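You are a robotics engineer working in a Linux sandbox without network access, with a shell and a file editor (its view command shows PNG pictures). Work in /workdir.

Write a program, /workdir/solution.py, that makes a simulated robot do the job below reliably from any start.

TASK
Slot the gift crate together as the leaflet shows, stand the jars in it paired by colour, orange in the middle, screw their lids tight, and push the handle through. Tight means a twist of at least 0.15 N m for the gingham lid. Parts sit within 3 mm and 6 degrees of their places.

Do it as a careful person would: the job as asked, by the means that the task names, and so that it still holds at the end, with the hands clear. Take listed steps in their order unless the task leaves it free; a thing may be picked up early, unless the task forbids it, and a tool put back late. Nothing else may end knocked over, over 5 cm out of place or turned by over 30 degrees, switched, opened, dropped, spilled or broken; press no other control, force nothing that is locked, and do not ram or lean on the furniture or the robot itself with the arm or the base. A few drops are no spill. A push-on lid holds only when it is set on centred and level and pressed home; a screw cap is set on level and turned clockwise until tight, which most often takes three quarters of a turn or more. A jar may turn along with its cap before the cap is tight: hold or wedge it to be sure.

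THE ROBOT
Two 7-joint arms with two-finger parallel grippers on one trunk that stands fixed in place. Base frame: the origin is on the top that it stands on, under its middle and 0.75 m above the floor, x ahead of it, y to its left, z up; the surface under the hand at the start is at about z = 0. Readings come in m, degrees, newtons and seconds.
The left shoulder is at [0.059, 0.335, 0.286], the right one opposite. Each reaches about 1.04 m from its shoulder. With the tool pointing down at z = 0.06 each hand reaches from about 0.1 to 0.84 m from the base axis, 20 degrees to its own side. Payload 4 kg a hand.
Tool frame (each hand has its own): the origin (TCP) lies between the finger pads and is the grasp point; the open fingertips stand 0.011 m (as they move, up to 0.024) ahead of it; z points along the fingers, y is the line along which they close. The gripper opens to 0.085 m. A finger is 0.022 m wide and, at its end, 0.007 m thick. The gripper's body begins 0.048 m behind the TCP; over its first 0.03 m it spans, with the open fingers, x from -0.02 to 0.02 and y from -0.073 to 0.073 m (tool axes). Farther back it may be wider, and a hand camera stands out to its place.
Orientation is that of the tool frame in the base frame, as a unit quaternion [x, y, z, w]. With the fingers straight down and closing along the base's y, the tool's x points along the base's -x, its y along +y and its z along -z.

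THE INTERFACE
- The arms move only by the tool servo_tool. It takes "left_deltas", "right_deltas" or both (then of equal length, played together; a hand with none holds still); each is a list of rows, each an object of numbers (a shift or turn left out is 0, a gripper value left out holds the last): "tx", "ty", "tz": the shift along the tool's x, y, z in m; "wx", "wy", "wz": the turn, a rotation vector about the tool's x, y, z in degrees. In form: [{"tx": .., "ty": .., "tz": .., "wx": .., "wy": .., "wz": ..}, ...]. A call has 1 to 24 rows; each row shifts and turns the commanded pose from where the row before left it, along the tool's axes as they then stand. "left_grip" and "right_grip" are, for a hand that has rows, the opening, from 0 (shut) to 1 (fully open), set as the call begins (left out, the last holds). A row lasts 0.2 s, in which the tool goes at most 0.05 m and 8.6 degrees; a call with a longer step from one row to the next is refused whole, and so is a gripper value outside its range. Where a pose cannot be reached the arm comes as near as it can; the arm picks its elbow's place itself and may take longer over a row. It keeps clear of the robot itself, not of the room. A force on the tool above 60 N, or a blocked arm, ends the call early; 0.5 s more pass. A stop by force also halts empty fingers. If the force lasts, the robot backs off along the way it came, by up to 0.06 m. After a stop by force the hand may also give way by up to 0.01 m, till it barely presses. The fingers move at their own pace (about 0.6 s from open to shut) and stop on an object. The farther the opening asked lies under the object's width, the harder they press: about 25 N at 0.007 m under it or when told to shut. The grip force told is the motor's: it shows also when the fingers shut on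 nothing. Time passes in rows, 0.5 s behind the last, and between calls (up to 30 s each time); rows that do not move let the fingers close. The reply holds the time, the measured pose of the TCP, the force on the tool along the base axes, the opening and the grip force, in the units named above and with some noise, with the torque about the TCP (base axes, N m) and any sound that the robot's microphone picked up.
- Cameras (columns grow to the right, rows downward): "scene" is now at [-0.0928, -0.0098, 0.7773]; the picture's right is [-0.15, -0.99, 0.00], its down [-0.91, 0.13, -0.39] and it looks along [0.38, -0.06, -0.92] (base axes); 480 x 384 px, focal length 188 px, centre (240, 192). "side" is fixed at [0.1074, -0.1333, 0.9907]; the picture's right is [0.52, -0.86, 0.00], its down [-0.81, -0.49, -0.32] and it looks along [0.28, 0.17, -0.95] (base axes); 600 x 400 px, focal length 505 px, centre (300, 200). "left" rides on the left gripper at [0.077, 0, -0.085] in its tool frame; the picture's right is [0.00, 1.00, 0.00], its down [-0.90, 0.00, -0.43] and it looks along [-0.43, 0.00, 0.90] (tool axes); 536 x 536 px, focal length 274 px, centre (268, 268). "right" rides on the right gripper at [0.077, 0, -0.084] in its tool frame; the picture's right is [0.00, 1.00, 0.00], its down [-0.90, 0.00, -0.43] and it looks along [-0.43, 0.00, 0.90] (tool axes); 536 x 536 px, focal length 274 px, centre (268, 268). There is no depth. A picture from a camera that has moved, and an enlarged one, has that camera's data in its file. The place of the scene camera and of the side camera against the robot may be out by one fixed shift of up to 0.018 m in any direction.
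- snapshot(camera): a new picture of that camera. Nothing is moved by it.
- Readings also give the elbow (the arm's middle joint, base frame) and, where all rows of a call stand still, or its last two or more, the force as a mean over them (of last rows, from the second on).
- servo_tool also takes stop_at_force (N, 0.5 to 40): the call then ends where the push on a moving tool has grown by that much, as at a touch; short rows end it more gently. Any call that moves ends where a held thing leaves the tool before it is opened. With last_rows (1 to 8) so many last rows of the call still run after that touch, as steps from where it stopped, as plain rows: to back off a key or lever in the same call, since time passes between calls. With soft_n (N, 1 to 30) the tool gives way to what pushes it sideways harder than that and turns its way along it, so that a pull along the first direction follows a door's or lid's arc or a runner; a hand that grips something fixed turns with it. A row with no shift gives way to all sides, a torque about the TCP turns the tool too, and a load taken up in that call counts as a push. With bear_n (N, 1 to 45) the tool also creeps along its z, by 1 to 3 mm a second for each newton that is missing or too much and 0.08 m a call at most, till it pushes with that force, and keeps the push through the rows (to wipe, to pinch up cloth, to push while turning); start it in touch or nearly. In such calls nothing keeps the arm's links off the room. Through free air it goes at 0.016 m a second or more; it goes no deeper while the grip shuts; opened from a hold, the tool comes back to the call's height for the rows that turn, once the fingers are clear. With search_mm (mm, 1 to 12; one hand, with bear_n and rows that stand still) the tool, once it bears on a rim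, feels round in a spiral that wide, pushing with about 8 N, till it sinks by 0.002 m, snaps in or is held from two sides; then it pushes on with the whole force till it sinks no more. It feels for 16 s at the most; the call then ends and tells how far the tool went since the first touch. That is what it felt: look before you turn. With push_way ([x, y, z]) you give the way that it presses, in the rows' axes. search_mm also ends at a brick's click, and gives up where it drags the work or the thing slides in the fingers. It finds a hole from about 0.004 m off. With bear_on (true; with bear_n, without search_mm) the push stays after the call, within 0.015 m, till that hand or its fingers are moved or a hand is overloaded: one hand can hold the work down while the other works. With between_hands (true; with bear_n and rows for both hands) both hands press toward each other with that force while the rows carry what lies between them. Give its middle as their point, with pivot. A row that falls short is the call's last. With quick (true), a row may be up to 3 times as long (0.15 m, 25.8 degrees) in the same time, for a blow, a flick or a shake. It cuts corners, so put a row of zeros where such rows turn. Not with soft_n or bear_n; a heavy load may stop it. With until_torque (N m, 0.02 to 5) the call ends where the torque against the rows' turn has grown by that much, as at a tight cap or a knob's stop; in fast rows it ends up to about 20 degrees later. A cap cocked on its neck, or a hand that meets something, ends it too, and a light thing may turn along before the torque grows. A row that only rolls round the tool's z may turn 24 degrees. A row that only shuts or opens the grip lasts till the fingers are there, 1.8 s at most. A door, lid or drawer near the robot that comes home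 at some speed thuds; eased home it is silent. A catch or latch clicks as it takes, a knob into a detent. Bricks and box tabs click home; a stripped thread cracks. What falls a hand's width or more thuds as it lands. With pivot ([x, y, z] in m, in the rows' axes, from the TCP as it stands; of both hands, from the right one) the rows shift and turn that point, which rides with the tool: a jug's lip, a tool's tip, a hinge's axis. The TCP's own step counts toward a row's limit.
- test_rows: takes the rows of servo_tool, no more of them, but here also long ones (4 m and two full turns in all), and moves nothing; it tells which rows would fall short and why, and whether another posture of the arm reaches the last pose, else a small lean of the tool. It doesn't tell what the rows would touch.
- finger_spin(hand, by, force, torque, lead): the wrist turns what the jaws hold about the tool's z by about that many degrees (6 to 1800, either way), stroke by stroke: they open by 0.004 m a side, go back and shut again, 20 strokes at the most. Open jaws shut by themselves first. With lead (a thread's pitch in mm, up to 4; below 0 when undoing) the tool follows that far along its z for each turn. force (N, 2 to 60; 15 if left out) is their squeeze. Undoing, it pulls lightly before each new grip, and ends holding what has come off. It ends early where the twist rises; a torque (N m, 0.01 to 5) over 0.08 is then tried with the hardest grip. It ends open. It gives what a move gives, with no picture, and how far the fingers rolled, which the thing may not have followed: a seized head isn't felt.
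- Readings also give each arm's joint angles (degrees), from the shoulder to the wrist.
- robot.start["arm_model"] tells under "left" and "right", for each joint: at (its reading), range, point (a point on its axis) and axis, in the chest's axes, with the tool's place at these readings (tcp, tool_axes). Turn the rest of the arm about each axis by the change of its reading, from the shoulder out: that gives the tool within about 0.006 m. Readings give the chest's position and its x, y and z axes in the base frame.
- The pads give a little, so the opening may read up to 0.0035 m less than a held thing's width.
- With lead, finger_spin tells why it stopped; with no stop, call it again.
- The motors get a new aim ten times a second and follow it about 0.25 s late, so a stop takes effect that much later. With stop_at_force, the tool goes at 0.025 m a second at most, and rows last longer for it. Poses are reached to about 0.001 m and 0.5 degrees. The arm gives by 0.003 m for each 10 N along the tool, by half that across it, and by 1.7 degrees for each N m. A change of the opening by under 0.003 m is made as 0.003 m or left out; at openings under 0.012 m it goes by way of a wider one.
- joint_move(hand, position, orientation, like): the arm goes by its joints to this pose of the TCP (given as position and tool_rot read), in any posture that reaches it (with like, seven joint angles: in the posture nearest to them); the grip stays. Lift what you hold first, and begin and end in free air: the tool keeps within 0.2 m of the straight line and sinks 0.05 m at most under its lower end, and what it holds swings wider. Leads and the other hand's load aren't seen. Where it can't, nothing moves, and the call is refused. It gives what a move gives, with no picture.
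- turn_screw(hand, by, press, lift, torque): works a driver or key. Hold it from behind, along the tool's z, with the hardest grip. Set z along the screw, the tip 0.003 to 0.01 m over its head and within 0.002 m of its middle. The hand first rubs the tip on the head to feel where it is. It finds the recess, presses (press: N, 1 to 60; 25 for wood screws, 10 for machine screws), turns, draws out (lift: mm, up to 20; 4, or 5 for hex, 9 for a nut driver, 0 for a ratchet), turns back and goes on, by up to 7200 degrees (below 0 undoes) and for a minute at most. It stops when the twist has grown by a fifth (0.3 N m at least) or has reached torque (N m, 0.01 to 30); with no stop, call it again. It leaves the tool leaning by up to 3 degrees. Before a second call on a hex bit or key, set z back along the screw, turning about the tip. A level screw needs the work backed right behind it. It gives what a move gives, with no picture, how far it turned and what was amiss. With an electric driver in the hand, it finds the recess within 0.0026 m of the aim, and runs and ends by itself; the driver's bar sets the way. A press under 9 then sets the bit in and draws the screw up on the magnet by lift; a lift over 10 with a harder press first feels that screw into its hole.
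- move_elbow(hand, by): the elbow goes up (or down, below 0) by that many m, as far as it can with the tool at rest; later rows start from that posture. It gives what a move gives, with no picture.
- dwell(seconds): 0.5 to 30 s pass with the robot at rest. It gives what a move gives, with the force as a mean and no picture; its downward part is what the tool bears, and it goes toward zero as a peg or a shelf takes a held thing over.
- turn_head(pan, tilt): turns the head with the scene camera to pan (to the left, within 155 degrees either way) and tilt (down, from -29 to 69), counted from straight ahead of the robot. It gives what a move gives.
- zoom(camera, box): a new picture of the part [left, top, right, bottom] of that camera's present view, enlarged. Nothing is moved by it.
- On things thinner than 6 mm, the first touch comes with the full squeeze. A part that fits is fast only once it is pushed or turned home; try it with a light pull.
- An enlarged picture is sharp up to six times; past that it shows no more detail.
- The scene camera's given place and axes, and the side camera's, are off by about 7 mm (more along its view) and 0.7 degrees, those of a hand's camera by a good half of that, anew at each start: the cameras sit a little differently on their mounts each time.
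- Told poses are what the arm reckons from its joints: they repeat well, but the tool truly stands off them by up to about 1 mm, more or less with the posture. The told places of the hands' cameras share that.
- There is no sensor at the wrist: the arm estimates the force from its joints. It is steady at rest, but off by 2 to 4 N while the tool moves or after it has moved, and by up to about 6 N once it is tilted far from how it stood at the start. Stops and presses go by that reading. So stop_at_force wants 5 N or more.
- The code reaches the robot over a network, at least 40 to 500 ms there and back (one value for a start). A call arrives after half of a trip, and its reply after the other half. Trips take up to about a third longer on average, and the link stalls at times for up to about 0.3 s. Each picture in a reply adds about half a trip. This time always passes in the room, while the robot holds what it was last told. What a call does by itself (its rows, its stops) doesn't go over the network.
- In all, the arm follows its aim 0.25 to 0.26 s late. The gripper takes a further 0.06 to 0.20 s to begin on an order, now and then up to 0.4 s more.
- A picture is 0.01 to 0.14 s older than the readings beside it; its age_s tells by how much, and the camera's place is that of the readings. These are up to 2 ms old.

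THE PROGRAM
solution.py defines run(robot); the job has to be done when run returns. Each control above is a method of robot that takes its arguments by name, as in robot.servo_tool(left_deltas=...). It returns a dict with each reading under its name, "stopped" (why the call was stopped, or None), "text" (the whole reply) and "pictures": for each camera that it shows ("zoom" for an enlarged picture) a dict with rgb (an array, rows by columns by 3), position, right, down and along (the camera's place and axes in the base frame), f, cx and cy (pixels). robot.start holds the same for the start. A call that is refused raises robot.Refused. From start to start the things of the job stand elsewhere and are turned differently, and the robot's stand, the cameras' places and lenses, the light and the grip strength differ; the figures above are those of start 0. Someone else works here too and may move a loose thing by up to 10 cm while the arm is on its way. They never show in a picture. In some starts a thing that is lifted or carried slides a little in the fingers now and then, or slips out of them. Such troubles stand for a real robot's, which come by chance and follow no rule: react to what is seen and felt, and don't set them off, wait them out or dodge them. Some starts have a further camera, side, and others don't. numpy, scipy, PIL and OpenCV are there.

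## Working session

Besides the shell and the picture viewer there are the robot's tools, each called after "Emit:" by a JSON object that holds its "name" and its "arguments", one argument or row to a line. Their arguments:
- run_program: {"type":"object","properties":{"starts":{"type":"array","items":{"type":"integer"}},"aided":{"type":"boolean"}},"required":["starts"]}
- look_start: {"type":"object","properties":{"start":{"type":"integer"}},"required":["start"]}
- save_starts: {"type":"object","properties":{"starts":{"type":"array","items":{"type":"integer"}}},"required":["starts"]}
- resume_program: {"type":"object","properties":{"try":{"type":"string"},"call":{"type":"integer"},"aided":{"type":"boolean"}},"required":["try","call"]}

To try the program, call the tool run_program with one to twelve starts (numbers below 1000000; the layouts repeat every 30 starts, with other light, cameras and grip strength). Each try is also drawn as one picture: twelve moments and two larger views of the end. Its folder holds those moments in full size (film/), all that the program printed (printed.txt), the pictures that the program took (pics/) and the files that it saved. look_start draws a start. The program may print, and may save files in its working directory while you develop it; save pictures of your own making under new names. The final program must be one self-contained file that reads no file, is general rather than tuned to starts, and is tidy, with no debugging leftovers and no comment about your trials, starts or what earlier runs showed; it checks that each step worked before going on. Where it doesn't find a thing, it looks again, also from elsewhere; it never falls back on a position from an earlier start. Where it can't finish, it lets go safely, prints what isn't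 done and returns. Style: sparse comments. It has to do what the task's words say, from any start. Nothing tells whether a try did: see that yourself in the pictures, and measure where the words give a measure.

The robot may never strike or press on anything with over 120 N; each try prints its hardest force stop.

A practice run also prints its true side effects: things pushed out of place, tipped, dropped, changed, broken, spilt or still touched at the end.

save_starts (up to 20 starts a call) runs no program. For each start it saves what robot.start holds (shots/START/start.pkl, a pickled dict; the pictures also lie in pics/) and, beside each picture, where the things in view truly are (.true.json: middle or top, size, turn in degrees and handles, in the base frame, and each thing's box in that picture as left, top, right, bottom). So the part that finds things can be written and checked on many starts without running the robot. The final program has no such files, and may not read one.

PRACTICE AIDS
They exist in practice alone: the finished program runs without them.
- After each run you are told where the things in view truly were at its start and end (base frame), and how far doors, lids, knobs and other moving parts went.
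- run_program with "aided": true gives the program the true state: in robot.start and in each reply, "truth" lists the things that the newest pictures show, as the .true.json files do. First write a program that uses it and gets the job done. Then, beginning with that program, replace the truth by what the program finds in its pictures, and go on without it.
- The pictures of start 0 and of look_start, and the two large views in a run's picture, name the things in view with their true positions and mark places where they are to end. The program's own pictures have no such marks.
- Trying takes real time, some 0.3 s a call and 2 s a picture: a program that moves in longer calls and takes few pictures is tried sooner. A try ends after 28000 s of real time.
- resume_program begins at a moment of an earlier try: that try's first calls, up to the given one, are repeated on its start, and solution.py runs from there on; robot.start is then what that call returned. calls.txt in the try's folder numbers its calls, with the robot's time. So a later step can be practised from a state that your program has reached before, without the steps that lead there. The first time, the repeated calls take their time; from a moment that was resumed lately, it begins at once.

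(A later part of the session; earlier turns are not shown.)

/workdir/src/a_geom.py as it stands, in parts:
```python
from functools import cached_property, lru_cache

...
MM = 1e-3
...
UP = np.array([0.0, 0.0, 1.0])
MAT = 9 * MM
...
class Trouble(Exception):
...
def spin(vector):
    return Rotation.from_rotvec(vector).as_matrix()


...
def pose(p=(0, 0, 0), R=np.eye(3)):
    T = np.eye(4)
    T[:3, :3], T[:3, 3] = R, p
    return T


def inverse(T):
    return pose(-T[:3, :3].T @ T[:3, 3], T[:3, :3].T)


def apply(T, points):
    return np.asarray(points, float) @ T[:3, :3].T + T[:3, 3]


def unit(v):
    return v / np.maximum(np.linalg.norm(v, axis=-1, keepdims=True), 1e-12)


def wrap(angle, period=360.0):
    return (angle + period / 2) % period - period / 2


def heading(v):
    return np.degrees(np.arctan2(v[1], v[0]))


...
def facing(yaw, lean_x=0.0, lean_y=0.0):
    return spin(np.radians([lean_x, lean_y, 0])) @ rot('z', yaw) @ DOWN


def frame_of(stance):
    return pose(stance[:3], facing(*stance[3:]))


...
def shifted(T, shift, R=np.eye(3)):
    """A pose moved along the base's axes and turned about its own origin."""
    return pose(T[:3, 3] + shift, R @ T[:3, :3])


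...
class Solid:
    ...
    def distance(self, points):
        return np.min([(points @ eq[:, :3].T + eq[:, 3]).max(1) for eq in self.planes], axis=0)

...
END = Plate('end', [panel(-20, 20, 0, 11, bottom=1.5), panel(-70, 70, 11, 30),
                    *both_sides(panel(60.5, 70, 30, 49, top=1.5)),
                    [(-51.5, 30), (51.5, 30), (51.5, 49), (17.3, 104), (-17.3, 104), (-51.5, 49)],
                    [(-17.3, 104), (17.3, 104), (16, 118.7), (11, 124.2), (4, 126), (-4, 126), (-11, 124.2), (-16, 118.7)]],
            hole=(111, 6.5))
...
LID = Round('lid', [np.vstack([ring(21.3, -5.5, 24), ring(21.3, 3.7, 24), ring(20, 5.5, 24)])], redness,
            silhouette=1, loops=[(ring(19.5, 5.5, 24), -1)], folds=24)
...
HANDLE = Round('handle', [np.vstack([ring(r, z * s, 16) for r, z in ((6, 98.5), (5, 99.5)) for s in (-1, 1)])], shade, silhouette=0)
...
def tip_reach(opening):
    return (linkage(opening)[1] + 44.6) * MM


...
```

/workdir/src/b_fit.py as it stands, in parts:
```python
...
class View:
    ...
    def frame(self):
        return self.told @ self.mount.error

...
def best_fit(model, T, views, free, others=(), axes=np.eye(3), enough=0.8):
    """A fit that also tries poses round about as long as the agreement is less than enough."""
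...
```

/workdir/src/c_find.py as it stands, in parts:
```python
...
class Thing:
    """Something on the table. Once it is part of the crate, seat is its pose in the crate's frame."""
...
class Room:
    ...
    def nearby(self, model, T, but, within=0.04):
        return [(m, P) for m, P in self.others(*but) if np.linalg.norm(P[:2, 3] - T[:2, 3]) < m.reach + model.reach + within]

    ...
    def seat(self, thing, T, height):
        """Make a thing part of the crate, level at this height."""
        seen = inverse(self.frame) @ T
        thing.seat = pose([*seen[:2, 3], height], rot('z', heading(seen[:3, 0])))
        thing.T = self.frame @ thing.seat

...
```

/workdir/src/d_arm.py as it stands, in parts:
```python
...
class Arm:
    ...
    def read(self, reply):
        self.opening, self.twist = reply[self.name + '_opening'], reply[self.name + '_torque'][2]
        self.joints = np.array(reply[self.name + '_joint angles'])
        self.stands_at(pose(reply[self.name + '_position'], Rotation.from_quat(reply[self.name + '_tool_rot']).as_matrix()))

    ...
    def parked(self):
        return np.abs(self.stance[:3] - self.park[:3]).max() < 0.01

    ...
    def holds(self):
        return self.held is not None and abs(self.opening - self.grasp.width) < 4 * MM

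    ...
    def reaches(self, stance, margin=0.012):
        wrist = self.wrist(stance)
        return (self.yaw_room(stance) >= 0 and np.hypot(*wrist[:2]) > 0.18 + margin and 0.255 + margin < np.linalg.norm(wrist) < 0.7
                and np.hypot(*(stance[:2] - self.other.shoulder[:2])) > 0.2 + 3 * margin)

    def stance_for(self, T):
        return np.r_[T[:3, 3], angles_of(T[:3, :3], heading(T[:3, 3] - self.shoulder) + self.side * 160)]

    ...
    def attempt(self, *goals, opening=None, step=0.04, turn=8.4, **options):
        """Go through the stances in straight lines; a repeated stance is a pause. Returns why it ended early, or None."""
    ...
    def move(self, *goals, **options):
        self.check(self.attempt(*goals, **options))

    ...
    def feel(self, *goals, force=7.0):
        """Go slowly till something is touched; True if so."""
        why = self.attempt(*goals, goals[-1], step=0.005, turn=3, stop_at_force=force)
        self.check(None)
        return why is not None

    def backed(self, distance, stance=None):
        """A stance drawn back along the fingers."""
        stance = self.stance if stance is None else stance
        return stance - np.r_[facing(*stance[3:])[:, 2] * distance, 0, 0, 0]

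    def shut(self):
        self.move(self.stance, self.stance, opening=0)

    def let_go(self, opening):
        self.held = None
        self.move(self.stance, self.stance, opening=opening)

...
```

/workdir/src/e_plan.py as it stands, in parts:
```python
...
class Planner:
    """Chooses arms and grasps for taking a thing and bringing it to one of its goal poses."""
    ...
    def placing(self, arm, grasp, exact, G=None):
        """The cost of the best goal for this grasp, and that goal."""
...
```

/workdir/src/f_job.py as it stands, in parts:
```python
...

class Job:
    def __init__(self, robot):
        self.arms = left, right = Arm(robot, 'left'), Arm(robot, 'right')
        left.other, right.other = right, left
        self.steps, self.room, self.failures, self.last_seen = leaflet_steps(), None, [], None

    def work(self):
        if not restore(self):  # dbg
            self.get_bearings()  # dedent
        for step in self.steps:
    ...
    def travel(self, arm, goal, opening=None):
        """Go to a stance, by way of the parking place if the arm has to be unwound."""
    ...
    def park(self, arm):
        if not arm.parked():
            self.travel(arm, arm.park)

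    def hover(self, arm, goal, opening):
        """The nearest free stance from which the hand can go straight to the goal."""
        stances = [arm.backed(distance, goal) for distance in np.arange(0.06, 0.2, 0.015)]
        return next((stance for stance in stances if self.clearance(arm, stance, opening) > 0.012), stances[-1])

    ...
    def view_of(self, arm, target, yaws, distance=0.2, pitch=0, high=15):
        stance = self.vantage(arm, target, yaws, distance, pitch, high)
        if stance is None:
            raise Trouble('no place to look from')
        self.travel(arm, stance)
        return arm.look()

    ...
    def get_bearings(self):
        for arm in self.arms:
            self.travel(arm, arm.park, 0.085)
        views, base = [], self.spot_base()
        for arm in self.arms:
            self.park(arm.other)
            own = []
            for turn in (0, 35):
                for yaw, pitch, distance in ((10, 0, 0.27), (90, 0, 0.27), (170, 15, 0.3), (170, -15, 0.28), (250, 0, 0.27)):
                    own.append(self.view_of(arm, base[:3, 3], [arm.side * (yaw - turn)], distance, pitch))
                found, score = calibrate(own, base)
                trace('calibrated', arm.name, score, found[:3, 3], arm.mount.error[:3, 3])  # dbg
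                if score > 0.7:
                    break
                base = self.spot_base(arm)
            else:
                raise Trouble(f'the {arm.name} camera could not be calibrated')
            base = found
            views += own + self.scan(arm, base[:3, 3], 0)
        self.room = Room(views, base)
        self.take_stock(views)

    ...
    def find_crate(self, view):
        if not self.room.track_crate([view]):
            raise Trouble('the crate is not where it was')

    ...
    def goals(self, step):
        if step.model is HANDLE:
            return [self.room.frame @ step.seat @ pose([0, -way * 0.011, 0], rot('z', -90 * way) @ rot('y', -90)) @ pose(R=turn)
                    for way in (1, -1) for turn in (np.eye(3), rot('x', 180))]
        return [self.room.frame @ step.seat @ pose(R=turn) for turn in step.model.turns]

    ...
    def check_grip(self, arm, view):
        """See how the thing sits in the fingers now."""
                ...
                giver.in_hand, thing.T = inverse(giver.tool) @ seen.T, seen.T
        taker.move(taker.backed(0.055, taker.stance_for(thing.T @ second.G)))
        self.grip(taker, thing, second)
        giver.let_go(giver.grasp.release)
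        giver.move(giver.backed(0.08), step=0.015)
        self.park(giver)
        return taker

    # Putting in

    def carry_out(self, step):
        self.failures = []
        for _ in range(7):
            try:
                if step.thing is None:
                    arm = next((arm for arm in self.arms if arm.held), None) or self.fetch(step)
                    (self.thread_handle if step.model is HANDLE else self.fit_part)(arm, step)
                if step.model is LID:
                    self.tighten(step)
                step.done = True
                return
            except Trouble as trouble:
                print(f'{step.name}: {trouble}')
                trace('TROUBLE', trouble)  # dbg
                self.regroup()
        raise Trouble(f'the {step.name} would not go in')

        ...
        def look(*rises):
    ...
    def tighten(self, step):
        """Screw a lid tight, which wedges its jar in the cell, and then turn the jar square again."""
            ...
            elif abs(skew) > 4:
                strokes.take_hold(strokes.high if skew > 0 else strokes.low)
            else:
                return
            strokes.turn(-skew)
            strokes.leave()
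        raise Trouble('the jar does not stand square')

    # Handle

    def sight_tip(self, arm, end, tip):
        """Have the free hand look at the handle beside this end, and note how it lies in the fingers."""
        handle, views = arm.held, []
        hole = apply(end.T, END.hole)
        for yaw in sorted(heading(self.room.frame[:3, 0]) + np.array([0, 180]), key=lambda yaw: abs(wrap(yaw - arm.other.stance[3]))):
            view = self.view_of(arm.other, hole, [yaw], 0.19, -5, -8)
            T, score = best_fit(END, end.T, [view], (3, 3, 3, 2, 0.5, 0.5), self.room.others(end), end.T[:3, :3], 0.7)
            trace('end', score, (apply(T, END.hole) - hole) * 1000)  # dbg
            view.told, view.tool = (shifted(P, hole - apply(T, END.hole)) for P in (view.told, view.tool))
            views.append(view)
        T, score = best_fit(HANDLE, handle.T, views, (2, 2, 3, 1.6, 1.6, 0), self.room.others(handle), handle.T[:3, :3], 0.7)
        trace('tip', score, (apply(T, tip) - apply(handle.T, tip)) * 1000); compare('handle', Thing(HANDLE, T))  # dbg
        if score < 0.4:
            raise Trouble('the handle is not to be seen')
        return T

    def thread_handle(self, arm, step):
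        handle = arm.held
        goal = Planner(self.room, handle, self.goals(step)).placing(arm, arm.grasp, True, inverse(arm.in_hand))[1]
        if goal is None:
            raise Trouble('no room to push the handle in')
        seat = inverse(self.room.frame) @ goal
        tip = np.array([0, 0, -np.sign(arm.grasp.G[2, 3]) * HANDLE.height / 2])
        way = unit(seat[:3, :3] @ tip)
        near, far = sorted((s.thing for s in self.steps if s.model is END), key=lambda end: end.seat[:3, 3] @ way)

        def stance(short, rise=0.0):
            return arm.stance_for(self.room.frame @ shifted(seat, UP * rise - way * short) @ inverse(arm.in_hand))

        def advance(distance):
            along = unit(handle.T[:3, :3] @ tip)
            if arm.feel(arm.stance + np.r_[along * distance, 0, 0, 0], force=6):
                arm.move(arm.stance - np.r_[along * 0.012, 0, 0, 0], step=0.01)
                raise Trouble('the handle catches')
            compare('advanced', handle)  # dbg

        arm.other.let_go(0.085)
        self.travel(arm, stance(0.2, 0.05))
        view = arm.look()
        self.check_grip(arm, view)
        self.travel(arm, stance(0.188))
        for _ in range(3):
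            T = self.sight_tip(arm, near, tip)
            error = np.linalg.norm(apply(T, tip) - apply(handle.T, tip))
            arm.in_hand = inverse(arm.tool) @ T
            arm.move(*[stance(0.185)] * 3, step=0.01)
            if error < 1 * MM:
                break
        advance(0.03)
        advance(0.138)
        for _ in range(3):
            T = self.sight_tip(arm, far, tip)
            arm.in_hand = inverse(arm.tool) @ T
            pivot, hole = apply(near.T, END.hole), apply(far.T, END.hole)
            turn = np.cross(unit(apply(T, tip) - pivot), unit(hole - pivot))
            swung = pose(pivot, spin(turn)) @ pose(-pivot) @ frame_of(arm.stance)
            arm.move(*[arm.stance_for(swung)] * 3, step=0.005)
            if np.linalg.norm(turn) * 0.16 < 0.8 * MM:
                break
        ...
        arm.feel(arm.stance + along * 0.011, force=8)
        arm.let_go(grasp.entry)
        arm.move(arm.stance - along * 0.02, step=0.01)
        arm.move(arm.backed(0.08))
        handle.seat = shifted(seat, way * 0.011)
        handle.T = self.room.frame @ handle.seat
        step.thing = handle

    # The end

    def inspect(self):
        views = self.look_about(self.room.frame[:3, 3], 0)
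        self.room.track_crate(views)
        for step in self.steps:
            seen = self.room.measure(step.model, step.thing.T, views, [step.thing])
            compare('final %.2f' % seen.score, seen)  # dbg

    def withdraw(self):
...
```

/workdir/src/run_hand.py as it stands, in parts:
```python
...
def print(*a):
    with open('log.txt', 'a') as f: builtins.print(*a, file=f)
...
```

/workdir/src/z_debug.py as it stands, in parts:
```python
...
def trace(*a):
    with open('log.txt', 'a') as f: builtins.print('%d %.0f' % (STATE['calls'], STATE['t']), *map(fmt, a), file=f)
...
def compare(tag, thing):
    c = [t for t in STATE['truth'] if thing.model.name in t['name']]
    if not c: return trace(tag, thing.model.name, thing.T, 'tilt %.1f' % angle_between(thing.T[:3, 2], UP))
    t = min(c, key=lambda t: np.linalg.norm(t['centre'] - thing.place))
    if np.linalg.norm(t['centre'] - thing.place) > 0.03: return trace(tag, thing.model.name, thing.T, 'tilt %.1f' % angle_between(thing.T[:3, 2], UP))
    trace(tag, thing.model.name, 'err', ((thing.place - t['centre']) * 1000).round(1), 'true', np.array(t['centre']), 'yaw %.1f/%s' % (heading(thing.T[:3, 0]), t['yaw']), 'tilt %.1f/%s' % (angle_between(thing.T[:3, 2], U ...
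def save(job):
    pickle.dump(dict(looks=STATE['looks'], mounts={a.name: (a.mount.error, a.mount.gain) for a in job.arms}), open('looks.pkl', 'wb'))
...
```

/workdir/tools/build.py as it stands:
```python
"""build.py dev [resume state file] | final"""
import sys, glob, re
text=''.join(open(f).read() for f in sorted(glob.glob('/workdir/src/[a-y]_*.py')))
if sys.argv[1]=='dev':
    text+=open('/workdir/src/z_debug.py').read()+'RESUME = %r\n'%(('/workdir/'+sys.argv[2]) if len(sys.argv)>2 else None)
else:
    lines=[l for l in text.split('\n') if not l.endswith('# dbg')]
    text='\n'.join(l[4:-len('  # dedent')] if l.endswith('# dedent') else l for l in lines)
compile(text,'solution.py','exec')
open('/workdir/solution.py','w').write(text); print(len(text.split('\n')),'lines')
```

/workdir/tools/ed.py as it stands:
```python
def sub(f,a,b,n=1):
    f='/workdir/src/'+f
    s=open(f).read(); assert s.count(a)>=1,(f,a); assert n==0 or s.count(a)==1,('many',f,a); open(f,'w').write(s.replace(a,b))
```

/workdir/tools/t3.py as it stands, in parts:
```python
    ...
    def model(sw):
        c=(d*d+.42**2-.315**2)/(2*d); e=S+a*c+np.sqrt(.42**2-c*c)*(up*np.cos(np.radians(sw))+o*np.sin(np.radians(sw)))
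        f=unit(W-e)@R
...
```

```bash
cd /workdir; ls runs | tail -8; ls runs/025*/ | head -30; cut -c1-220 runs/025_start4/log.txt | head -80; tail -30 runs/025_start4/drift.txt | cut -c1-200
```

```text
018_start4
019_start4
020_start4
021_start4
022_start4
023_start4
024_start4
025_start4
calls.txt
drift.txt
film
film.png
log.txt
looks.pkl
pics
printed.txt
solution.py
state19.pkl
845 0 === step 19 handle real 120
845 0 plan handle 41.43 (right [  0.5156  -0.0908   0.0398 -89.9791  -0.0002  -0.    ] 0.026)
848 1532 seen handle err [ 1.1 -1.3  0.5] true [0.515 0.    0.023] yaw -90.1/0.0 tilt 89.7/90
848 1532 plan handle 9.267 (right [  0.516   -0.0919   0.0387 -90.0864   0.3445  -0.0005] 0.026)
851 1536 seen handle err [ 1.5 -0.6 -1. ] true [0.515 0.    0.023] yaw -90.1/0.0 tilt 89.9/90
851 1536 plan handle 9.563 (right [  0.5163  -0.0912   0.0423 -90.1111   0.1157  -0.0002] 0.026)
855 1543 grip handle 0.0116 0.012
860 1550 held before handle err [ 1.5  0.1 -0.7] true [ 0.336 -0.209  0.173] yaw 98.3/-149.0 tilt 90.4/89
860 1550 held 0.95 handle err [ 1.   0.3 -0.9] true [ 0.336 -0.209  0.173] yaw 93.3/-149.0 tilt 90.9/89
863 1558 end 0.8776 [ 1.3448 -1.5018  0.0284]
866 1566 end 0.8649 [-0.3056 -1.7322 -0.8578]
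866 1566 tip 0.9419 [-0.9503  1.6346  2.5195]
866 1566 handle handle err [0.1 2.3 0.9] true [ 0.337 -0.198  0.124] yaw -146.5/154.0 tilt 89.8/90
869 1569 end 0.8738 [-0.3592 -1.815  -0.6972]
872 1578 end 0.883 [ 0.0387 -1.4073 -1.1638]
872 1578 tip 0.9497 [ 0.1809  0.2278 -0.2738]
872 1578 handle handle err [0.8 1.9 1.1] true [ 0.337 -0.196  0.122] yaw -158.2/154.0 tilt 89.8/90
874 1582 advanced handle err [0.5 2.  0.9] true [ 0.338 -0.166  0.122] yaw 179.8/163.0 tilt 90.0/90
875 1587   .. stopped in row 10 (right hand): the force on the tool changed by as much as was asked (hand on the o  
876 1588 TROUBLE the handle catches
884 1600 held before handle err [-0.1  1.5  2.1] true [ 0.338 -0.21   0.172] yaw -133.5/59.0 tilt 89.4/90
884 1600 held 0.95 handle err [ 0.7  0.  -0.1] true [ 0.338 -0.21   0.172] yaw -137.8/59.0 tilt 89.5/90
887 1603 end 0.4389 [ 0.5751 -1.313   4.1076]
890 1612 end 0.5239 [-0.2573 -5.2575 -0.4583]
890 1612 tip 0.6675 [-6.1152  0.5161  3.2561]
890 1612 handle handle err [-0.7  0.9 -4.3] true [ 0.337 -0.199  0.13 ] yaw -121.2/85.0 tilt 89.5/94
893 1618 end 0.4812 [-0.1563  2.121   6.3472]
896 1627 end 0.5538 [ 3.4643  4.1375 -3.2985]
896 1627 tip 0.6736 [ 4.4741 -3.1048  7.0706]
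896 1627 handle handle err [-1.3 -1.1 -4.2] true [ 0.338 -0.197  0.129] yaw -97.7/82.0 tilt 86.2/94
899 1634 end 0.4875 [ 1.8216 -1.5325 -3.3261]
902 1643 end 0.5587 [-2.3884 -2.4542 -3.2088]
902 1643 tip 0.5628 [-3.4607  3.5443  4.87  ]
902 1643 handle handle err [-5.4  1.5 -6.2] true [ 0.34  -0.193  0.131] yaw -104.7/81.0 tilt 88.1/92
904 1650 advanced handle err [-4.3  1.6 -9.4] true [ 0.342 -0.167  0.132] yaw 145.7/77.0 tilt 90.2/92
905 1655   .. stopped in row 6 (right hand): the force on the tool changed by as much as was asked (hand on the ot  
906 1656 TROUBLE the handle catches
914 1666 held before handle err [-5.   2.3  3.5] true [ 0.342 -0.211  0.169] yaw 179.1/-99.0 tilt 90.0/84
914 1666 held 0.27 handle err [-5.   2.3  3.5] true [ 0.342 -0.211  0.169] yaw 179.1/-99.0 tilt 90.0/84
917 1671 end 0.5017 [-1.3003 -1.9295 -5.9506]
920 1680 end 0.5549 [ 2.0838 -2.9527 -0.5379]
920 1680 tip 0.6733 [-2.3158 -0.2221  7.352 ]
920 1680 handle handle err [-5.9  1.7 -4. ] true [ 0.342 -0.2    0.131] yaw -96.8/43.0 tilt 88.1/92
923 1686 end 0.5408 [ 1.972   4.1776 -2.6199]
926 1695 end 0.5542 [-2.1668 -5.8744 -1.2082]
926 1695 tip 0.71 [-2.0862  1.8583  5.3175]
926 1695 handle handle err [-7.7  3.5 -4.3] true [ 0.343 -0.197  0.129] yaw -112.0/40.0 tilt 88.6/92
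929 1701 end 0.583 [-3.7638  4.7764  4.0531]
932 1711 end 0.6403 [-2.6692  0.9739 -1.1442]
932 1711 tip 0.6279 [ 1.1833  4.0221 -2.9147]
932 1711 handle handle err [ -6.3   7.5 -10.2] true [ 0.346 -0.198  0.129] yaw -97.7/35.0 tilt 88.9/91
934 1718 advanced handle err [ -5.8   6.4 -11.7] true [ 0.344 -0.172  0.134] yaw 146.1/15.0 tilt 90.2/90
935 1725   .. stopped in row 11 (right hand): the force on the tool changed by as much as was asked; the commanded  
936 1726 TROUBLE the handle catches
944 1738 held before handle err [-6.1 13.1 21.4] true [ 0.343 -0.223  0.151] yaw 108.9/-90.0 tilt 90.4/68
944 1738 held 0.31 handle err [-6.1 13.1 21.4] true [ 0.343 -0.223  0.151] yaw 108.9/-90.0 tilt 90.4/68
947 1742 end 0.51 [ 2.6452 -1.6611 -0.0502]
950 1753 end 0.5049 [-2.8332 -5.1239 -0.1739]
950 1753 tip 0.1591 [-4.606  -0.2492  0.9656]
950 1753 handle handle err [-8.3 12.8 23.3] true [ 0.345 -0.211  0.101] yaw 97.7/-90.0 tilt 90.8/68
950 1753 TROUBLE the handle is not to be seen
958 1765 held before handle err [-6.5 13.7 21.4] true [ 0.344 -0.223  0.151] yaw 111.2/-90.0 tilt 90.4/68
958 1765 held 0.34 handle err [-6.5 13.7 21.4] true [ 0.344 -0.223  0.151] yaw 111.2/-90.0 tilt 90.4/68
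961 1770 end 0.4691 [0.7413 0.6248 0.627 ]
964 1781 end 0.5403 [ 0.1964  0.1632 -0.3479]
964 1781 tip 0.4515 [ 0.6495 10.3924  0.8672]
964 1781 handle handle [ 337.2 -186.8  121.8] y-105.79 tilt 88.8
967 1786 end 0.5114 [3.0413 0.5862 0.1171]
970 1798 end 0.4543 [-0.173   0.4929  1.6276]
970 1798 tip 0.3555 [ 8.149   0.0297 -3.2059]
970 1798 handle handle [ 340.4 -194.3  121.9] y99.68 tilt 91.7
970 1798 TROUBLE the handle is not to be seen
978 1810 held before handle [ 338.2 -209.2  172.6] y154.72 tilt 90.2
978 1810 held 0.33 handle [ 338.2 -209.2  172.6] y154.72 tilt 90.2
981 1814 end 0.474 [-2.7659  1.6679  2.2524]
984 1825 end 0.519 [ 0.2888  0.3906 -0.2643]
984 1825 tip 0.4332 [-4.6292  7.3677 -1.6531]
984 1825 handle handle [ 336.8 -190.7  122.3] y111.30 tilt 91.0
987 1831 end 0.5001 [ 2.022  -2.1699 -3.7818]
990 1842 end 0.4028 [-0.087   2.7773  2.5726]
1002 l - 4 50 [] [-0.1  0.   0.  -0.1  0.1 -0. ] [ 34.  38. -31.  70.  14.  80. -61.]
1003 l - 1 6 [] [-0.2  0.1  0.  -0.1  0.1 -0. ] [ 34.  37. -31.  69.  14.  80. -61.]
1004 r H 4 50 [] [-0.3  0.3  0.8  0.1  0.  -0.1] [  8.   9. -20. 118.  15.  59.  49.]
1005 r H 2 42 [] [-0.1 -0.1  0.5  0.1  0.   0.1] [  8.   6. -20. 113.  13.  67.  53.]
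1006 l - 2 0 ['left_grip'] [-0.1  0.  -0.6 -0.1  0.1 -0. ] [ 34.  37. -31.  69.  14.  80. -61.]
1007 r H 5 87 [] [ 0.7  0.2  0.   0.1 -0.   0. ] [ -1.   5. -14. 122.  15.  56.  64.]
1008 r H 0 0 ['look'] [ 0.3  0.2 -0.   0.  -0.  -0. ] [ -1.   5. -14. 122.  15.  56.  64.]
1009 r H 4 51 [] [-0.5  0.1  0.5  0.1  0.   0.1] [  2.  12. -15. 127.  19.  46.  56.]
1010 l - 4 56 [] [-0.2  0.6 -0.5 -0.3  0.2  0. ] [ 34.  40. -30.  76.  15.  72. -62.]
1011 l - 0 0 ['look'] [ 0.1  0.5 -0.1 -0.1  0.1 -0. ] [ 34.  40. -30.  76.  15.  72. -62.]
1013 l - 30 69 [] [-0.8  0.5 -0.3  0.1 -0.1  0.1] [ 23.  47. -71.  91.  51.  76.  78.]
1014 l - 0 0 ['look'] [-0.3  0.4 -0.   0.1 -0.1  0. ] [ 23.  47. -71.  91.  51.  76.  78.]
1015 r H 3 8 [] [ 0.  -0.   0.2  0.2  0.1  0. ] [  0.  11. -14. 128.  18.  46.  58.]
1016 l - 3 0 [] [-0.2 -0.5 -0.   0.1  0.3  0.1] [ 24.  47. -71.  91.  51.  77.  79.]
1017 l - 0 0 ['look'] [0.  0.1 0.  0.1 0.2 0. ] [ 24.  47. -71.  91.  51.  77.  79.]
1019 l - 26 69 [] [ 0.1 -1.  -0.1 -0.  -0.   0.2] [ 34.  40. -30.  76.  15.  72. -62.]
1020 l - 0 0 ['look'] [ 0.3 -0.4 -0.2 -0.  -0.1  0.1] [ 34.  40. -30.  76.  15.  72. -62.]
1021 r H 3 7 [] [ 0.1 -0.7  0.1  0.2  0.1  0. ] [  0.  12. -14. 127.  19.  46.  58.]
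1022 l - 3 1 [] [-0.   0.  -0.3 -0.  -0.   0.2] [ 34.  40. -30.  76.  15.  72. -62.]
1023 l - 0 0 ['look'] [ 0.3  0.1 -0.2 -0.  -0.1  0.1] [ 34.  40. -30.  76.  15.  72. -62.]
1025 l - 26 69 [] [-0.4 -0.7  0.2 -0.   0.4  0.1] [ 24.  48. -72.  90.  51.  78.  78.]
1026 l - 0 0 ['look'] [-0.2 -0.3  0.1  0.   0.2  0. ] [ 24.  48. -72.  90.  51.  78.  78.]
1027 r H 3 6 [] [ 0.4 -0.2  0.2  0.3 -0.1  0.1] [ -1.  11. -13. 128.  18.  47.  59.]
1028 r H 8 30 ['stop_at_force'] [-0.3 -0.4  0.1  0.3  0.   0.1] [  4.  12. -15. 126.  18.  48.  53.]
1030 r H 2 12 [] [-0.9  0.2 -0.3  0.1  0.1 -0. ] [-25.  53. -94. 121.  54.  86.  -8.]
1031 l - 2 0 ['left_grip'] [-0.2  0.9  0.4  0.1  0.2  0.1] [ 24.  48. -72.  91.  51.  77.  78.]
1032 l - 4 50 [] [  1.2   6.4 -18.9   0.1   5.7   1.5] [ 27.  47. -71.  83.  47.  87.  82.]
1033 l - 1 25 [] [ -2.3   3.3 -17.4  -0.2   2.5   1.9] [ 28.  48. -71.  79.  45.  92.  84.]
1034 r H 4 50 [] [-1.2  1.5  6.4  0.8  3.8 -0.3] [ -29.   50. -102.  116.   49.   90.   -3.]
1035 r H 2 38 [] [-1.3  0.7  0.2  0.1  0.2  0.1] [ -27.   46. -102.  110.   45.   95.   -2.]
```

```bash
cd /workdir; ls runs/025_start4/film runs/025_start4/pics | head -60; ls runs/025*
```

```text
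runs/025_start4/film:
00_1342s.png
01_1413s.png
02_1413s.png
03_1487s.png
04_1566s.png
05_1650s.png
06_1650s.png
07_1738s.png
08_1831s.png
09_1931s.png
10_1931s.png
11_1941s.png

runs/025_start4/pics:
1001_left.json
1001_left.png
1014_right.json
1014_right.png
1017_left.json
1017_left.png
1020_left.json
1020_left.png
1028_right.json
1028_right.png
1031_left.json
1031_left.png
1034_left.json
1034_left.png
1037_left.json
1037_left.png
1040_left.json
1040_left.png
1048_right.json
1048_right.png
1051_left.json
1051_left.png
1054_left.json
1054_left.png
1058_left.json
1058_left.png
1061_left.json
1061_left.png
1064_left.json
1064_left.png
1067_left.json
1067_left.png
1079_right.json
1079_right.png
1082_left.json
1082_left.png
1085_left.json
1085_left.png
1088_left.json
1088_left.png
1091_left.json
1091_left.png
1094_left.json
1094_left.png
1097_left.json
calls.txt
drift.txt
film
film.png
log.txt
looks.pkl
pics
printed.txt
solution.py
state19.pkl
```

View /workdir/runs/025_start4/film.png

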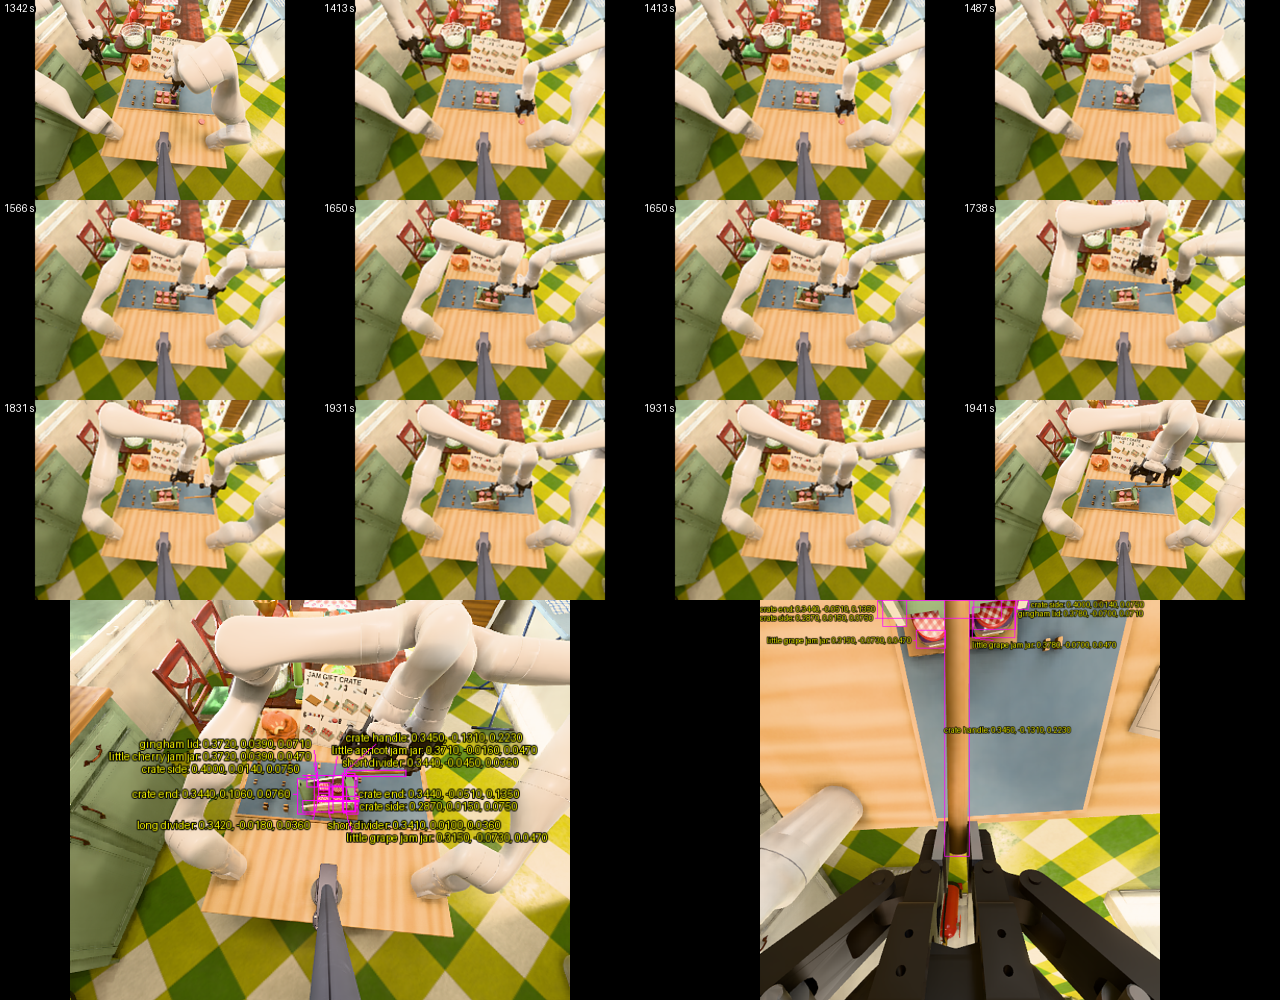

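```bash
cd /workdir; head -32 runs/025_start4/drift.txt | cut -c1-200; python3 - <<'E'
from PIL import Image
import glob
fs=sorted(glob.glob('runs/025_start4/pics/*.png'),key=lambda f:int(f.split('/')[-1].split('_')[0]))
print(fs[:12])
ims=[Image.open(f).convert('RGB') for f in fs if int(f.split('/')[-1].split('_')[0])>845][:8]
W=Image.new('RGB',(536*4,536*2))
for i,im in enumerate(ims): W.paste(im,((i%4)*536,(i//4)*536))
W.resize((1608,804)).save('v/m.png')
E
```

```text
847 r - 17 244 [] [-0.6 -0.2 -0.3 -0.2  0.1 -0.2] [  4.  73. -88.  68.  74.  94.  87.]
848 r - 0 0 ['look'] [ 0.1 -0.2  0.  -0.  -0.  -0.1] [  4.  73. -88.  68.  74.  94.  87.]
850 r - 11 94 ['right_grip'] [ 0.   0.2 -0.1  0.2  0.2 -0.1] [ -9.  69. -81.  88.  69.  82.  14.]
851 r - 0 0 ['look'] [-0.   0.1 -0.3  0.1  0.1 -0.1] [ -9.  69. -81.  88.  69.  82.  14.]
853 r - 3 4 ['right_grip'] [-0.6 -0.2 -0.3 -0.2 -0.  -0.2] [ -8.  69. -81.  88.  68.  83.  13.]
854 r - 13 60 ['stop_at_force'] [-0.4 -0.6 -0.6 -0.2 -0.  -0.2] [ -8.  73. -77.  90.  73.  78.  11.]
855 r - 2 0 ['right_grip'] [-0.2 -0.6 -0.5 -0.2 -0.  -0.2] [ -8.  73. -77.  90.  73.  78.  11.]
856 r H 3 30 [] [-0.1  0.   0.  -0.3 -0.1  0.2] [ -8.  71. -79.  88.  70.  80.  12.]
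857 r H 1 30 [] [-0.4  0.4 -0.2 -0.3 -0.   0.2] [ -8.  69. -82.  87.  68.  83.  14.]
858 l - 2 0 ['left_grip'] [-0.3 -1.   1.8  0.2 -0.1 -0.1] [ -67.   41. -100.   91.   41.   95.   39.]
859 r H 12 291 [] [-0.8  0.6  0.1 -0.3 -0.3  0.2] [ -51.   55. -108.  124.   52.   84.   12.]
860 r H 0 0 ['look'] [-0.3  0.4  0.  -0.1 -0.2  0.1] [ -51.   55. -108.  124.   52.   84.   12.]
861 r H 4 52 [] [-0.8  0.2 -0.3 -0.2  0.1 -0. ] [ -47.   59. -101.  129.   59.   78.    6.]
862 l - 20 523 [] [ 1.4 -1.4  2.7  0.1 -0.2 -0.4] [ 24.  46. -53.  76.  32.  76. -75.]
863 l - 0 0 ['look'] [ 1.1 -0.6  1.1  0.  -0.2 -0.2] [ 24.  46. -53.  76.  32.  76. -75.]
865 l - 30 71 [] [ 0.5 -0.8  1.4  0.2  0.2  0.1] [ 22.  59. -88.  90.  64.  90.  69.]
866 l - 0 0 ['look'] [ 0.1 -0.2  0.8  0.1  0.1  0. ] [ 22.  59. -88.  90.  64.  90.  69.]
867 r H 3 2 [] [-0.7  0.2 -0.1 -0.1  0.4 -0.1] [ -46.   59. -100.  129.   60.   78.    6.]
868 l - 3 1 [] [ 0.3 -0.9  0.5  0.2  0.2  0.1] [ 22.  59. -88.  90.  64.  90.  69.]
869 l - 0 0 ['look'] [ 0.1 -0.2  0.4  0.1  0.1  0. ] [ 22.  59. -88.  90.  64.  90.  69.]
871 l - 30 69 [] [ 0.5 -0.  -0.1 -0.   0.1  0.2] [ 24.  46. -53.  76.  31.  76. -74.]
872 l - 0 0 ['look'] [ 0.5  0.1  0.  -0.  -0.1  0.1] [ 24.  46. -53.  76.  31.  76. -74.]
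873 r H 3 0 [] [-0.6  0.4  0.  -0.1  0.2 -0.1] [ -46.   59. -100.  129.   60.   78.    6.]
874 r H 7 30 ['stop_at_force'] [-0.4  0.5 -0.1 -0.   0.1 -0.1] [-40.  57. -98. 128.  59.  76.   2.]
876 r H 2 12 [] [ 0.1  0.5  0.4 -0.1 -0.   0.1] [-16.  19. -44. 127.  20.  41.  48.]
877 l - 2 0 ['left_grip'] [ 1.   1.9  0.1  0.  -0.3  0.1] [ 23.  46. -53.  76.  31.  76. -74.]
878 l - 4 50 [] [ 0.9  2.1  0.6  0.  -0.4  0.1] [ 24.  44. -53.  70.  29.  83. -72.]
879 l - 1 6 [] [ 1.1  1.8  0.7  0.  -0.3  0.1] [ 24.  43. -53.  69.  28.  84. -71.]
880 r H 4 50 [] [ 0.1  0.1  0.6  0.1 -0.2  0.2] [-23.  12. -49. 122.  12.  51.  56.]
881 r H 3 60 [] [-1.3  0.   0.5 -0.1  0.3 -0.2] [-28.   4. -50. 115.   4.  62.  66.]
882 l - 2 0 ['left_grip'] [ 1.   2.5  0.3  0.  -0.3 -0. ] [ 24.  43. -53.  69.  28.  84. -71.]
883 r H 10 94 [] [-0.3  0.8  0.2  0.1  0.6 -0.2] [-34.   8. -43. 125.   6.  49.  77.]
['runs/025_start4/pics/912_right.png', 'runs/025_start4/pics/915_right.png', 'runs/025_start4/pics/918_right.png', 'runs/025_start4/pics/927_right.png', 'runs/025_start4/pics/930_left.png', 'runs/025_start4/pics/934_left.png', 'runs/025_start4/pics/937_left.png', 'runs/025_start4/pics/940_left.png', 'runs/025_start4/pics/952_right.png', 'runs/025_start4/pics/955_left.png', 'runs/025_start4/pics/958_left.png', 'runs/025_start4/pics/961_left.png']
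```

View /workdir/v/m.png

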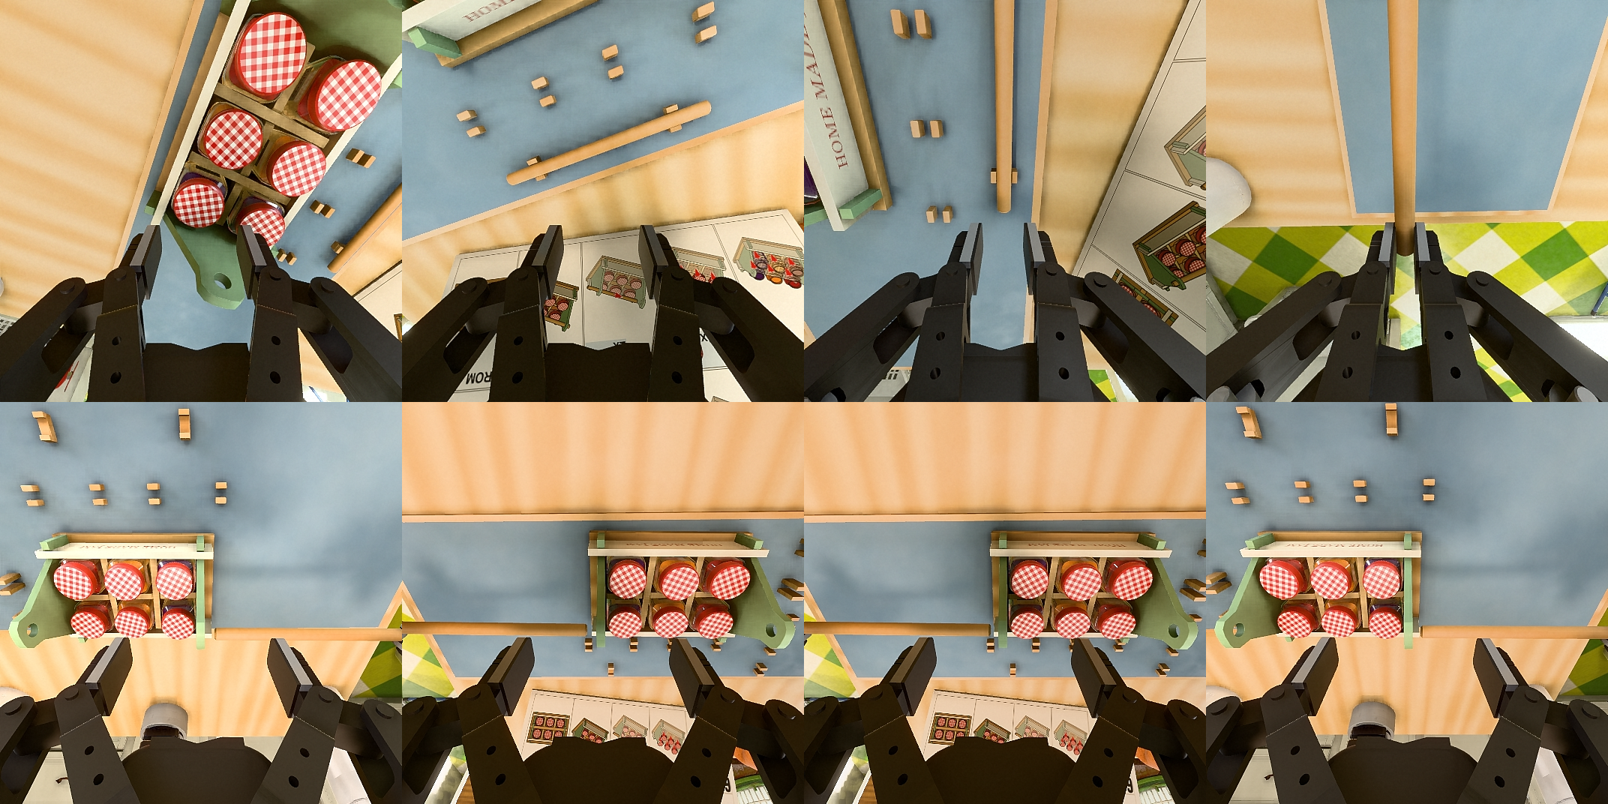

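```bash
cd /workdir; cat tools/ed.py; python3 - <<'E'
import sys; sys.path.insert(0,'tools')
from ed import sub
s=open('src/f_job.py').read()
a=s.index('    # Handle\n'); b=s.index('    # The end\n')
s=s[:a]+'''    # Handle

    def thread_handle(self, arm, step):
        goal = Planner(self.room, arm.held, self.goals(step)).placing(arm, arm.grasp, True, inverse(arm.in_hand))[1]
        if goal is None:
            raise Trouble('no room to push the handle in')
        threading = Threading(self, arm, inverse(self.room.frame) @ goal)
        self.travel(arm, threading.stance(0.2, 0.05))
        self.check_grip(arm, arm.look())
        self.travel(arm, threading.stance(0.188))
        try:
            threading.pass_holes()
        except Trouble:
            threading.draw_out()
            raise
        step.thing, arm.held.seat = arm.held, threading.seat
        arm.let_go(arm.grasp.entry)
        arm.move(self.hover(arm, arm.stance, arm.opening), step=0.02)

    def centre_handle(self, step):
        """Slide the handle, by the end that stands out, till it stands out alike at both ends."""
        handle = step.thing
        arm = next((arm for arm in self.arms if not arm.parked()), self.arms[1])
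        self.park(arm.other)
        for _ in range(5):
            yaw = heading(self.room.frame[:3, 0])
            view = self.view_of(arm, (self.room.frame @ step.seat)[:3, 3], [yaw, yaw + 180], 0.2, -10, 5)
            self.find_crate(view)
            ends = self.room.nearby(HANDLE, handle.T, [handle])
            T, score = best_fit(HANDLE, handle.T, [view], (1, 1, 4, 0.5, 0.5, 0), ends, handle.T[:3, :3], 0.85)
            compare('handle in %.2f' % score, Thing(HANDLE, T))  # dbg
            if score < 0.5:
                raise Trouble('the handle is not seen in its holes')
            offset = handle.seat[1, 3] = apply(inverse(self.room.frame), T[:3, 3])[1]
            if abs(offset) < 1.2 * MM:
                return
            side = np.sign(offset) if abs(offset) > 4 * MM else -arm.other.side
            if side != arm.side:
                self.park(arm)
                arm = arm.other
                self.find_crate(self.view_of(arm, handle.place, [yaw, yaw + 180], 0.2, -10, 5))
            start, goal = (arm.stance_for(self.room.frame @ step.seat @ pose([0, side * 0.1025 + y, tip_reach(0.012) - 0.009], facing(90 * side)))
                           for y in (side * max(side * offset, 0), side * max(-side * offset, 0)))
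            self.travel(arm, arm.backed(0.05, start), 0.026)
            if not arm.feel(start):
                arm.shut()
                arm.feel(goal, force=10)
                handle.seat[1, 3] = 0
            arm.let_go(0.026)
            arm.move(arm.backed(0.05), step=0.02)
        raise Trouble('the handle does not stay in the middle')

'''+s[b:]
a=s.index('class Job:\n')
s=s[:a]+'''class Threading:
    """A hand that holds the handle by one end and feeds it through both holes, while the other hand sights its tip."""

    def __init__(self, job, arm, seat):
        self.job, self.room, self.arm, self.handle, self.seat = job, job.room, arm, arm.held, seat
        self.tip = np.array([0, 0, -np.sign(arm.grasp.G[2, 3]) * HANDLE.height / 2])
        self.way = unit(seat[:3, :3] @ self.tip)
        self.near, self.far = sorted((step.thing for step in job.steps if step.model is END), key=lambda end: end.seat[:3, 3] @ self.way)

    def stance(self, short, rise=0.0):
        return self.arm.stance_for(self.room.frame @ shifted(self.seat, UP * rise - self.way * short) @ inverse(self.arm.in_hand))

    def depth(self, end):
        """How far the tip is past the face by which it enters an end."""
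        return (apply(self.handle.T, self.tip) - end.place) @ self.room.frame[:3, :3] @ self.way + END.thickness / 2

    def ahead(self, distance):
        return self.arm.stance + np.r_[unit(self.handle.T[:3, :3] @ self.tip) * distance, 0, 0, 0]

    def hole_in(self, view, end):
        T, score = best_fit(END, end.T, [view], (3, 3, 3, 2, 0.5, 0.5), self.room.others(end), end.T[:3, :3], 0.7)
        trace('end', score, (apply(T, END.hole) - apply(end.T, END.hole)) * 1000)  # dbg
        if score < 0.45:
            raise Trouble('the crate\\'s end is not to be seen')
        return apply(T, END.hole)

    def watch(self, end, turn=0):
        """Bring the free hand over an end, on the side of it that is nearer or, with a turn, on the other."""
        free = self.arm.other
        yaws = sorted(heading(self.room.frame[:3, 0]) + np.array([0, 180]), key=lambda yaw: abs(wrap(yaw - free.stance[3] - turn)))
        return self.job.view_of(free, apply(end.T, END.hole), yaws, 0.19, -5, -8)

    def sight(self, end):
        """Note how the handle lies against this end's hole. Returns by how much the tip was off the reckoning."""
        views = []
        for turn in (0, 180):
            view = self.watch(end, turn)
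            shift = apply(end.T, END.hole) - self.hole_in(view, end)
            view.told, view.tool = shifted(view.told, shift), shifted(view.tool, shift)
            views.append(view)
        before = self.handle.T
        T, score = best_fit(HANDLE, before, views, (2, 2, 3, 1.6, 1.6, 0), self.room.others(self.handle), before[:3, :3], 0.7)
        trace('tip', score, (apply(T, self.tip) - apply(before, self.tip)) * 1000); compare('handle', Thing(HANDLE, T))  # dbg
        if score < 0.4:
            raise Trouble('the handle is not to be seen')
        self.handle.T, self.arm.in_hand = T, inverse(self.arm.tool) @ T

    def aim_at(self, end):
        """Set the tip before the hole; for the far one by swinging the handle about the near one."""
        for _ in range(4):
            self.sight(end)
            tip, pivot, hole = apply(self.handle.T, self.tip), apply(self.near.T, END.hole), apply(end.T, END.hole)
            if end is self.near:
                goal, miss = self.stance(0.18), np.cross(hole - tip, self.room.frame[:3, 1])
            else:
                turn = np.cross(unit(tip - pivot), unit(hole - pivot))
                goal = self.arm.stance_for(pose(pivot, spin(turn)) @ pose(-pivot) @ frame_of(self.ahead(-3.5 * MM - self.depth(end))))
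                miss = turn * 0.16
            self.arm.move(goal, goal, goal, step=0.005)
            trace('miss', miss * 1000, self.depth(end))  # dbg
            if np.linalg.norm(miss) < 1 * MM:
                return

    def enter(self, end):
        """Push the tip through an end. If it catches, the force rises or the end gives way."""
        for _ in range(4):
            self.aim_at(end)
            before = self.hole_in(self.arm.other.look(), end)
            caught = self.arm.feel(self.ahead(8 * MM - self.depth(end)), force=6)
            view = self.arm.other.look()
            self.job.find_crate(view)
            pushed = np.linalg.norm(self.hole_in(view, end) - before)
            trace('entered', caught, pushed, self.depth(end)); compare('entered', self.handle)  # dbg
            if not caught and pushed < 3 * MM:
                return
            self.arm.move(self.ahead(-8 * MM - self.depth(end)), step=0.005)
        raise Trouble('the handle catches')

    def pass_holes(self):
        self.job.find_crate(self.watch(self.near))
        self.enter(self.near)
        self.watch(self.far)
        if self.arm.feel(self.ahead(-8 * MM - self.depth(self.far)), force=10):
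            raise Trouble('the handle sticks')
        self.enter(self.far)
        self.job.park(self.arm.other)

    def draw_out(self):
        free = self.arm.other
        free.attempt(free.backed(0.06))
        if self.arm.holds():
            self.arm.attempt(self.ahead(-max(self.depth(self.near) + 0.02, 0)), step=0.01)
        self.job.park(free)


'''+s[a:]
open('src/f_job.py','w').write(s)
sub('f_job.py','''                if step.model is LID:
                    self.tighten(step)
''','''                if step.model is LID:
                    self.tighten(step)
                elif step.model is HANDLE:
                    self.centre_handle(step)
''')
sub('f_job.py','''        """Note how the handle lies against this end's hole. Returns by how much the tip was off the reckoning."""''','''        """Note how the handle lies against this end's hole, as seen from both sides."""''')
sub('f_job.py','''        for arm in self.arms:
            self.park(arm)


def run''','''        for arm in self.arms:
            for act in (self.put_down, self.park):
                with suppress(Trouble, arm.robot.Refused):
                    act(arm)


def run''')
sub('f_job.py','''    # Putting in
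''','''    def put_down(self, arm):
        """Set what the hand holds on a free spot of the table."""
        if arm.held:
            low = arm.stance[2] - apply(arm.held.T, arm.held.model.corners)[:, 2].min() + MAT + 0.03
            spots = [np.r_[x, arm.side * y, low, arm.stance[3:]] for x in np.arange(0.3, 0.52, 0.04) for y in np.arange(0.12, 0.36, 0.04)]
            others = self.room.others(arm.held)
            self.park(arm.other)
            self.travel(arm, max(spots, key=lambda spot: arm.reaches(spot) * min(T_ for T_ in [
                model.distance(apply(inverse(T), [[*spot[:2], 0.02]]))[0] for model, T in others])))
            arm.feel(arm.stance - np.r_[UP * 0.045, 0, 0, 0])
            arm.let_go(arm.grasp.entry)
            arm.move(self.hover(arm, arm.stance, arm.opening), step=0.02)

    # Putting in
''')
sub('f_job.py','''min(T_ for T_ in [
                model.distance(apply(inverse(T), [[*spot[:2], 0.02]]))[0] for model, T in others])))''','''min(
                model.distance(apply(inverse(T), [[*spot[:2], 0.02]]))[0] for model, T in others)))''')
sub('a_geom.py','from functools import','from contextlib import suppress\nfrom functools import')
E
python3 tools/build.py dev runs/024_start4/state19.pkl
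```

```text
def sub(f,a,b,n=1):
    f='/workdir/src/'+f
    s=open(f).read(); assert s.count(a)>=1,(f,a); assert n==0 or s.count(a)==1,('many',f,a); open(f,'w').write(s.replace(a,b))
2082 lines
```

```bash
cd /workdir; python3 - <<'E'
import sys; sys.path.insert(0,'tools')
from ed import sub
sub('f_job.py','else -arm.other.side','else arm.side')
E
python3 tools/build.py dev runs/024_start4/state19.pkl
```

```text
2082 lines
```

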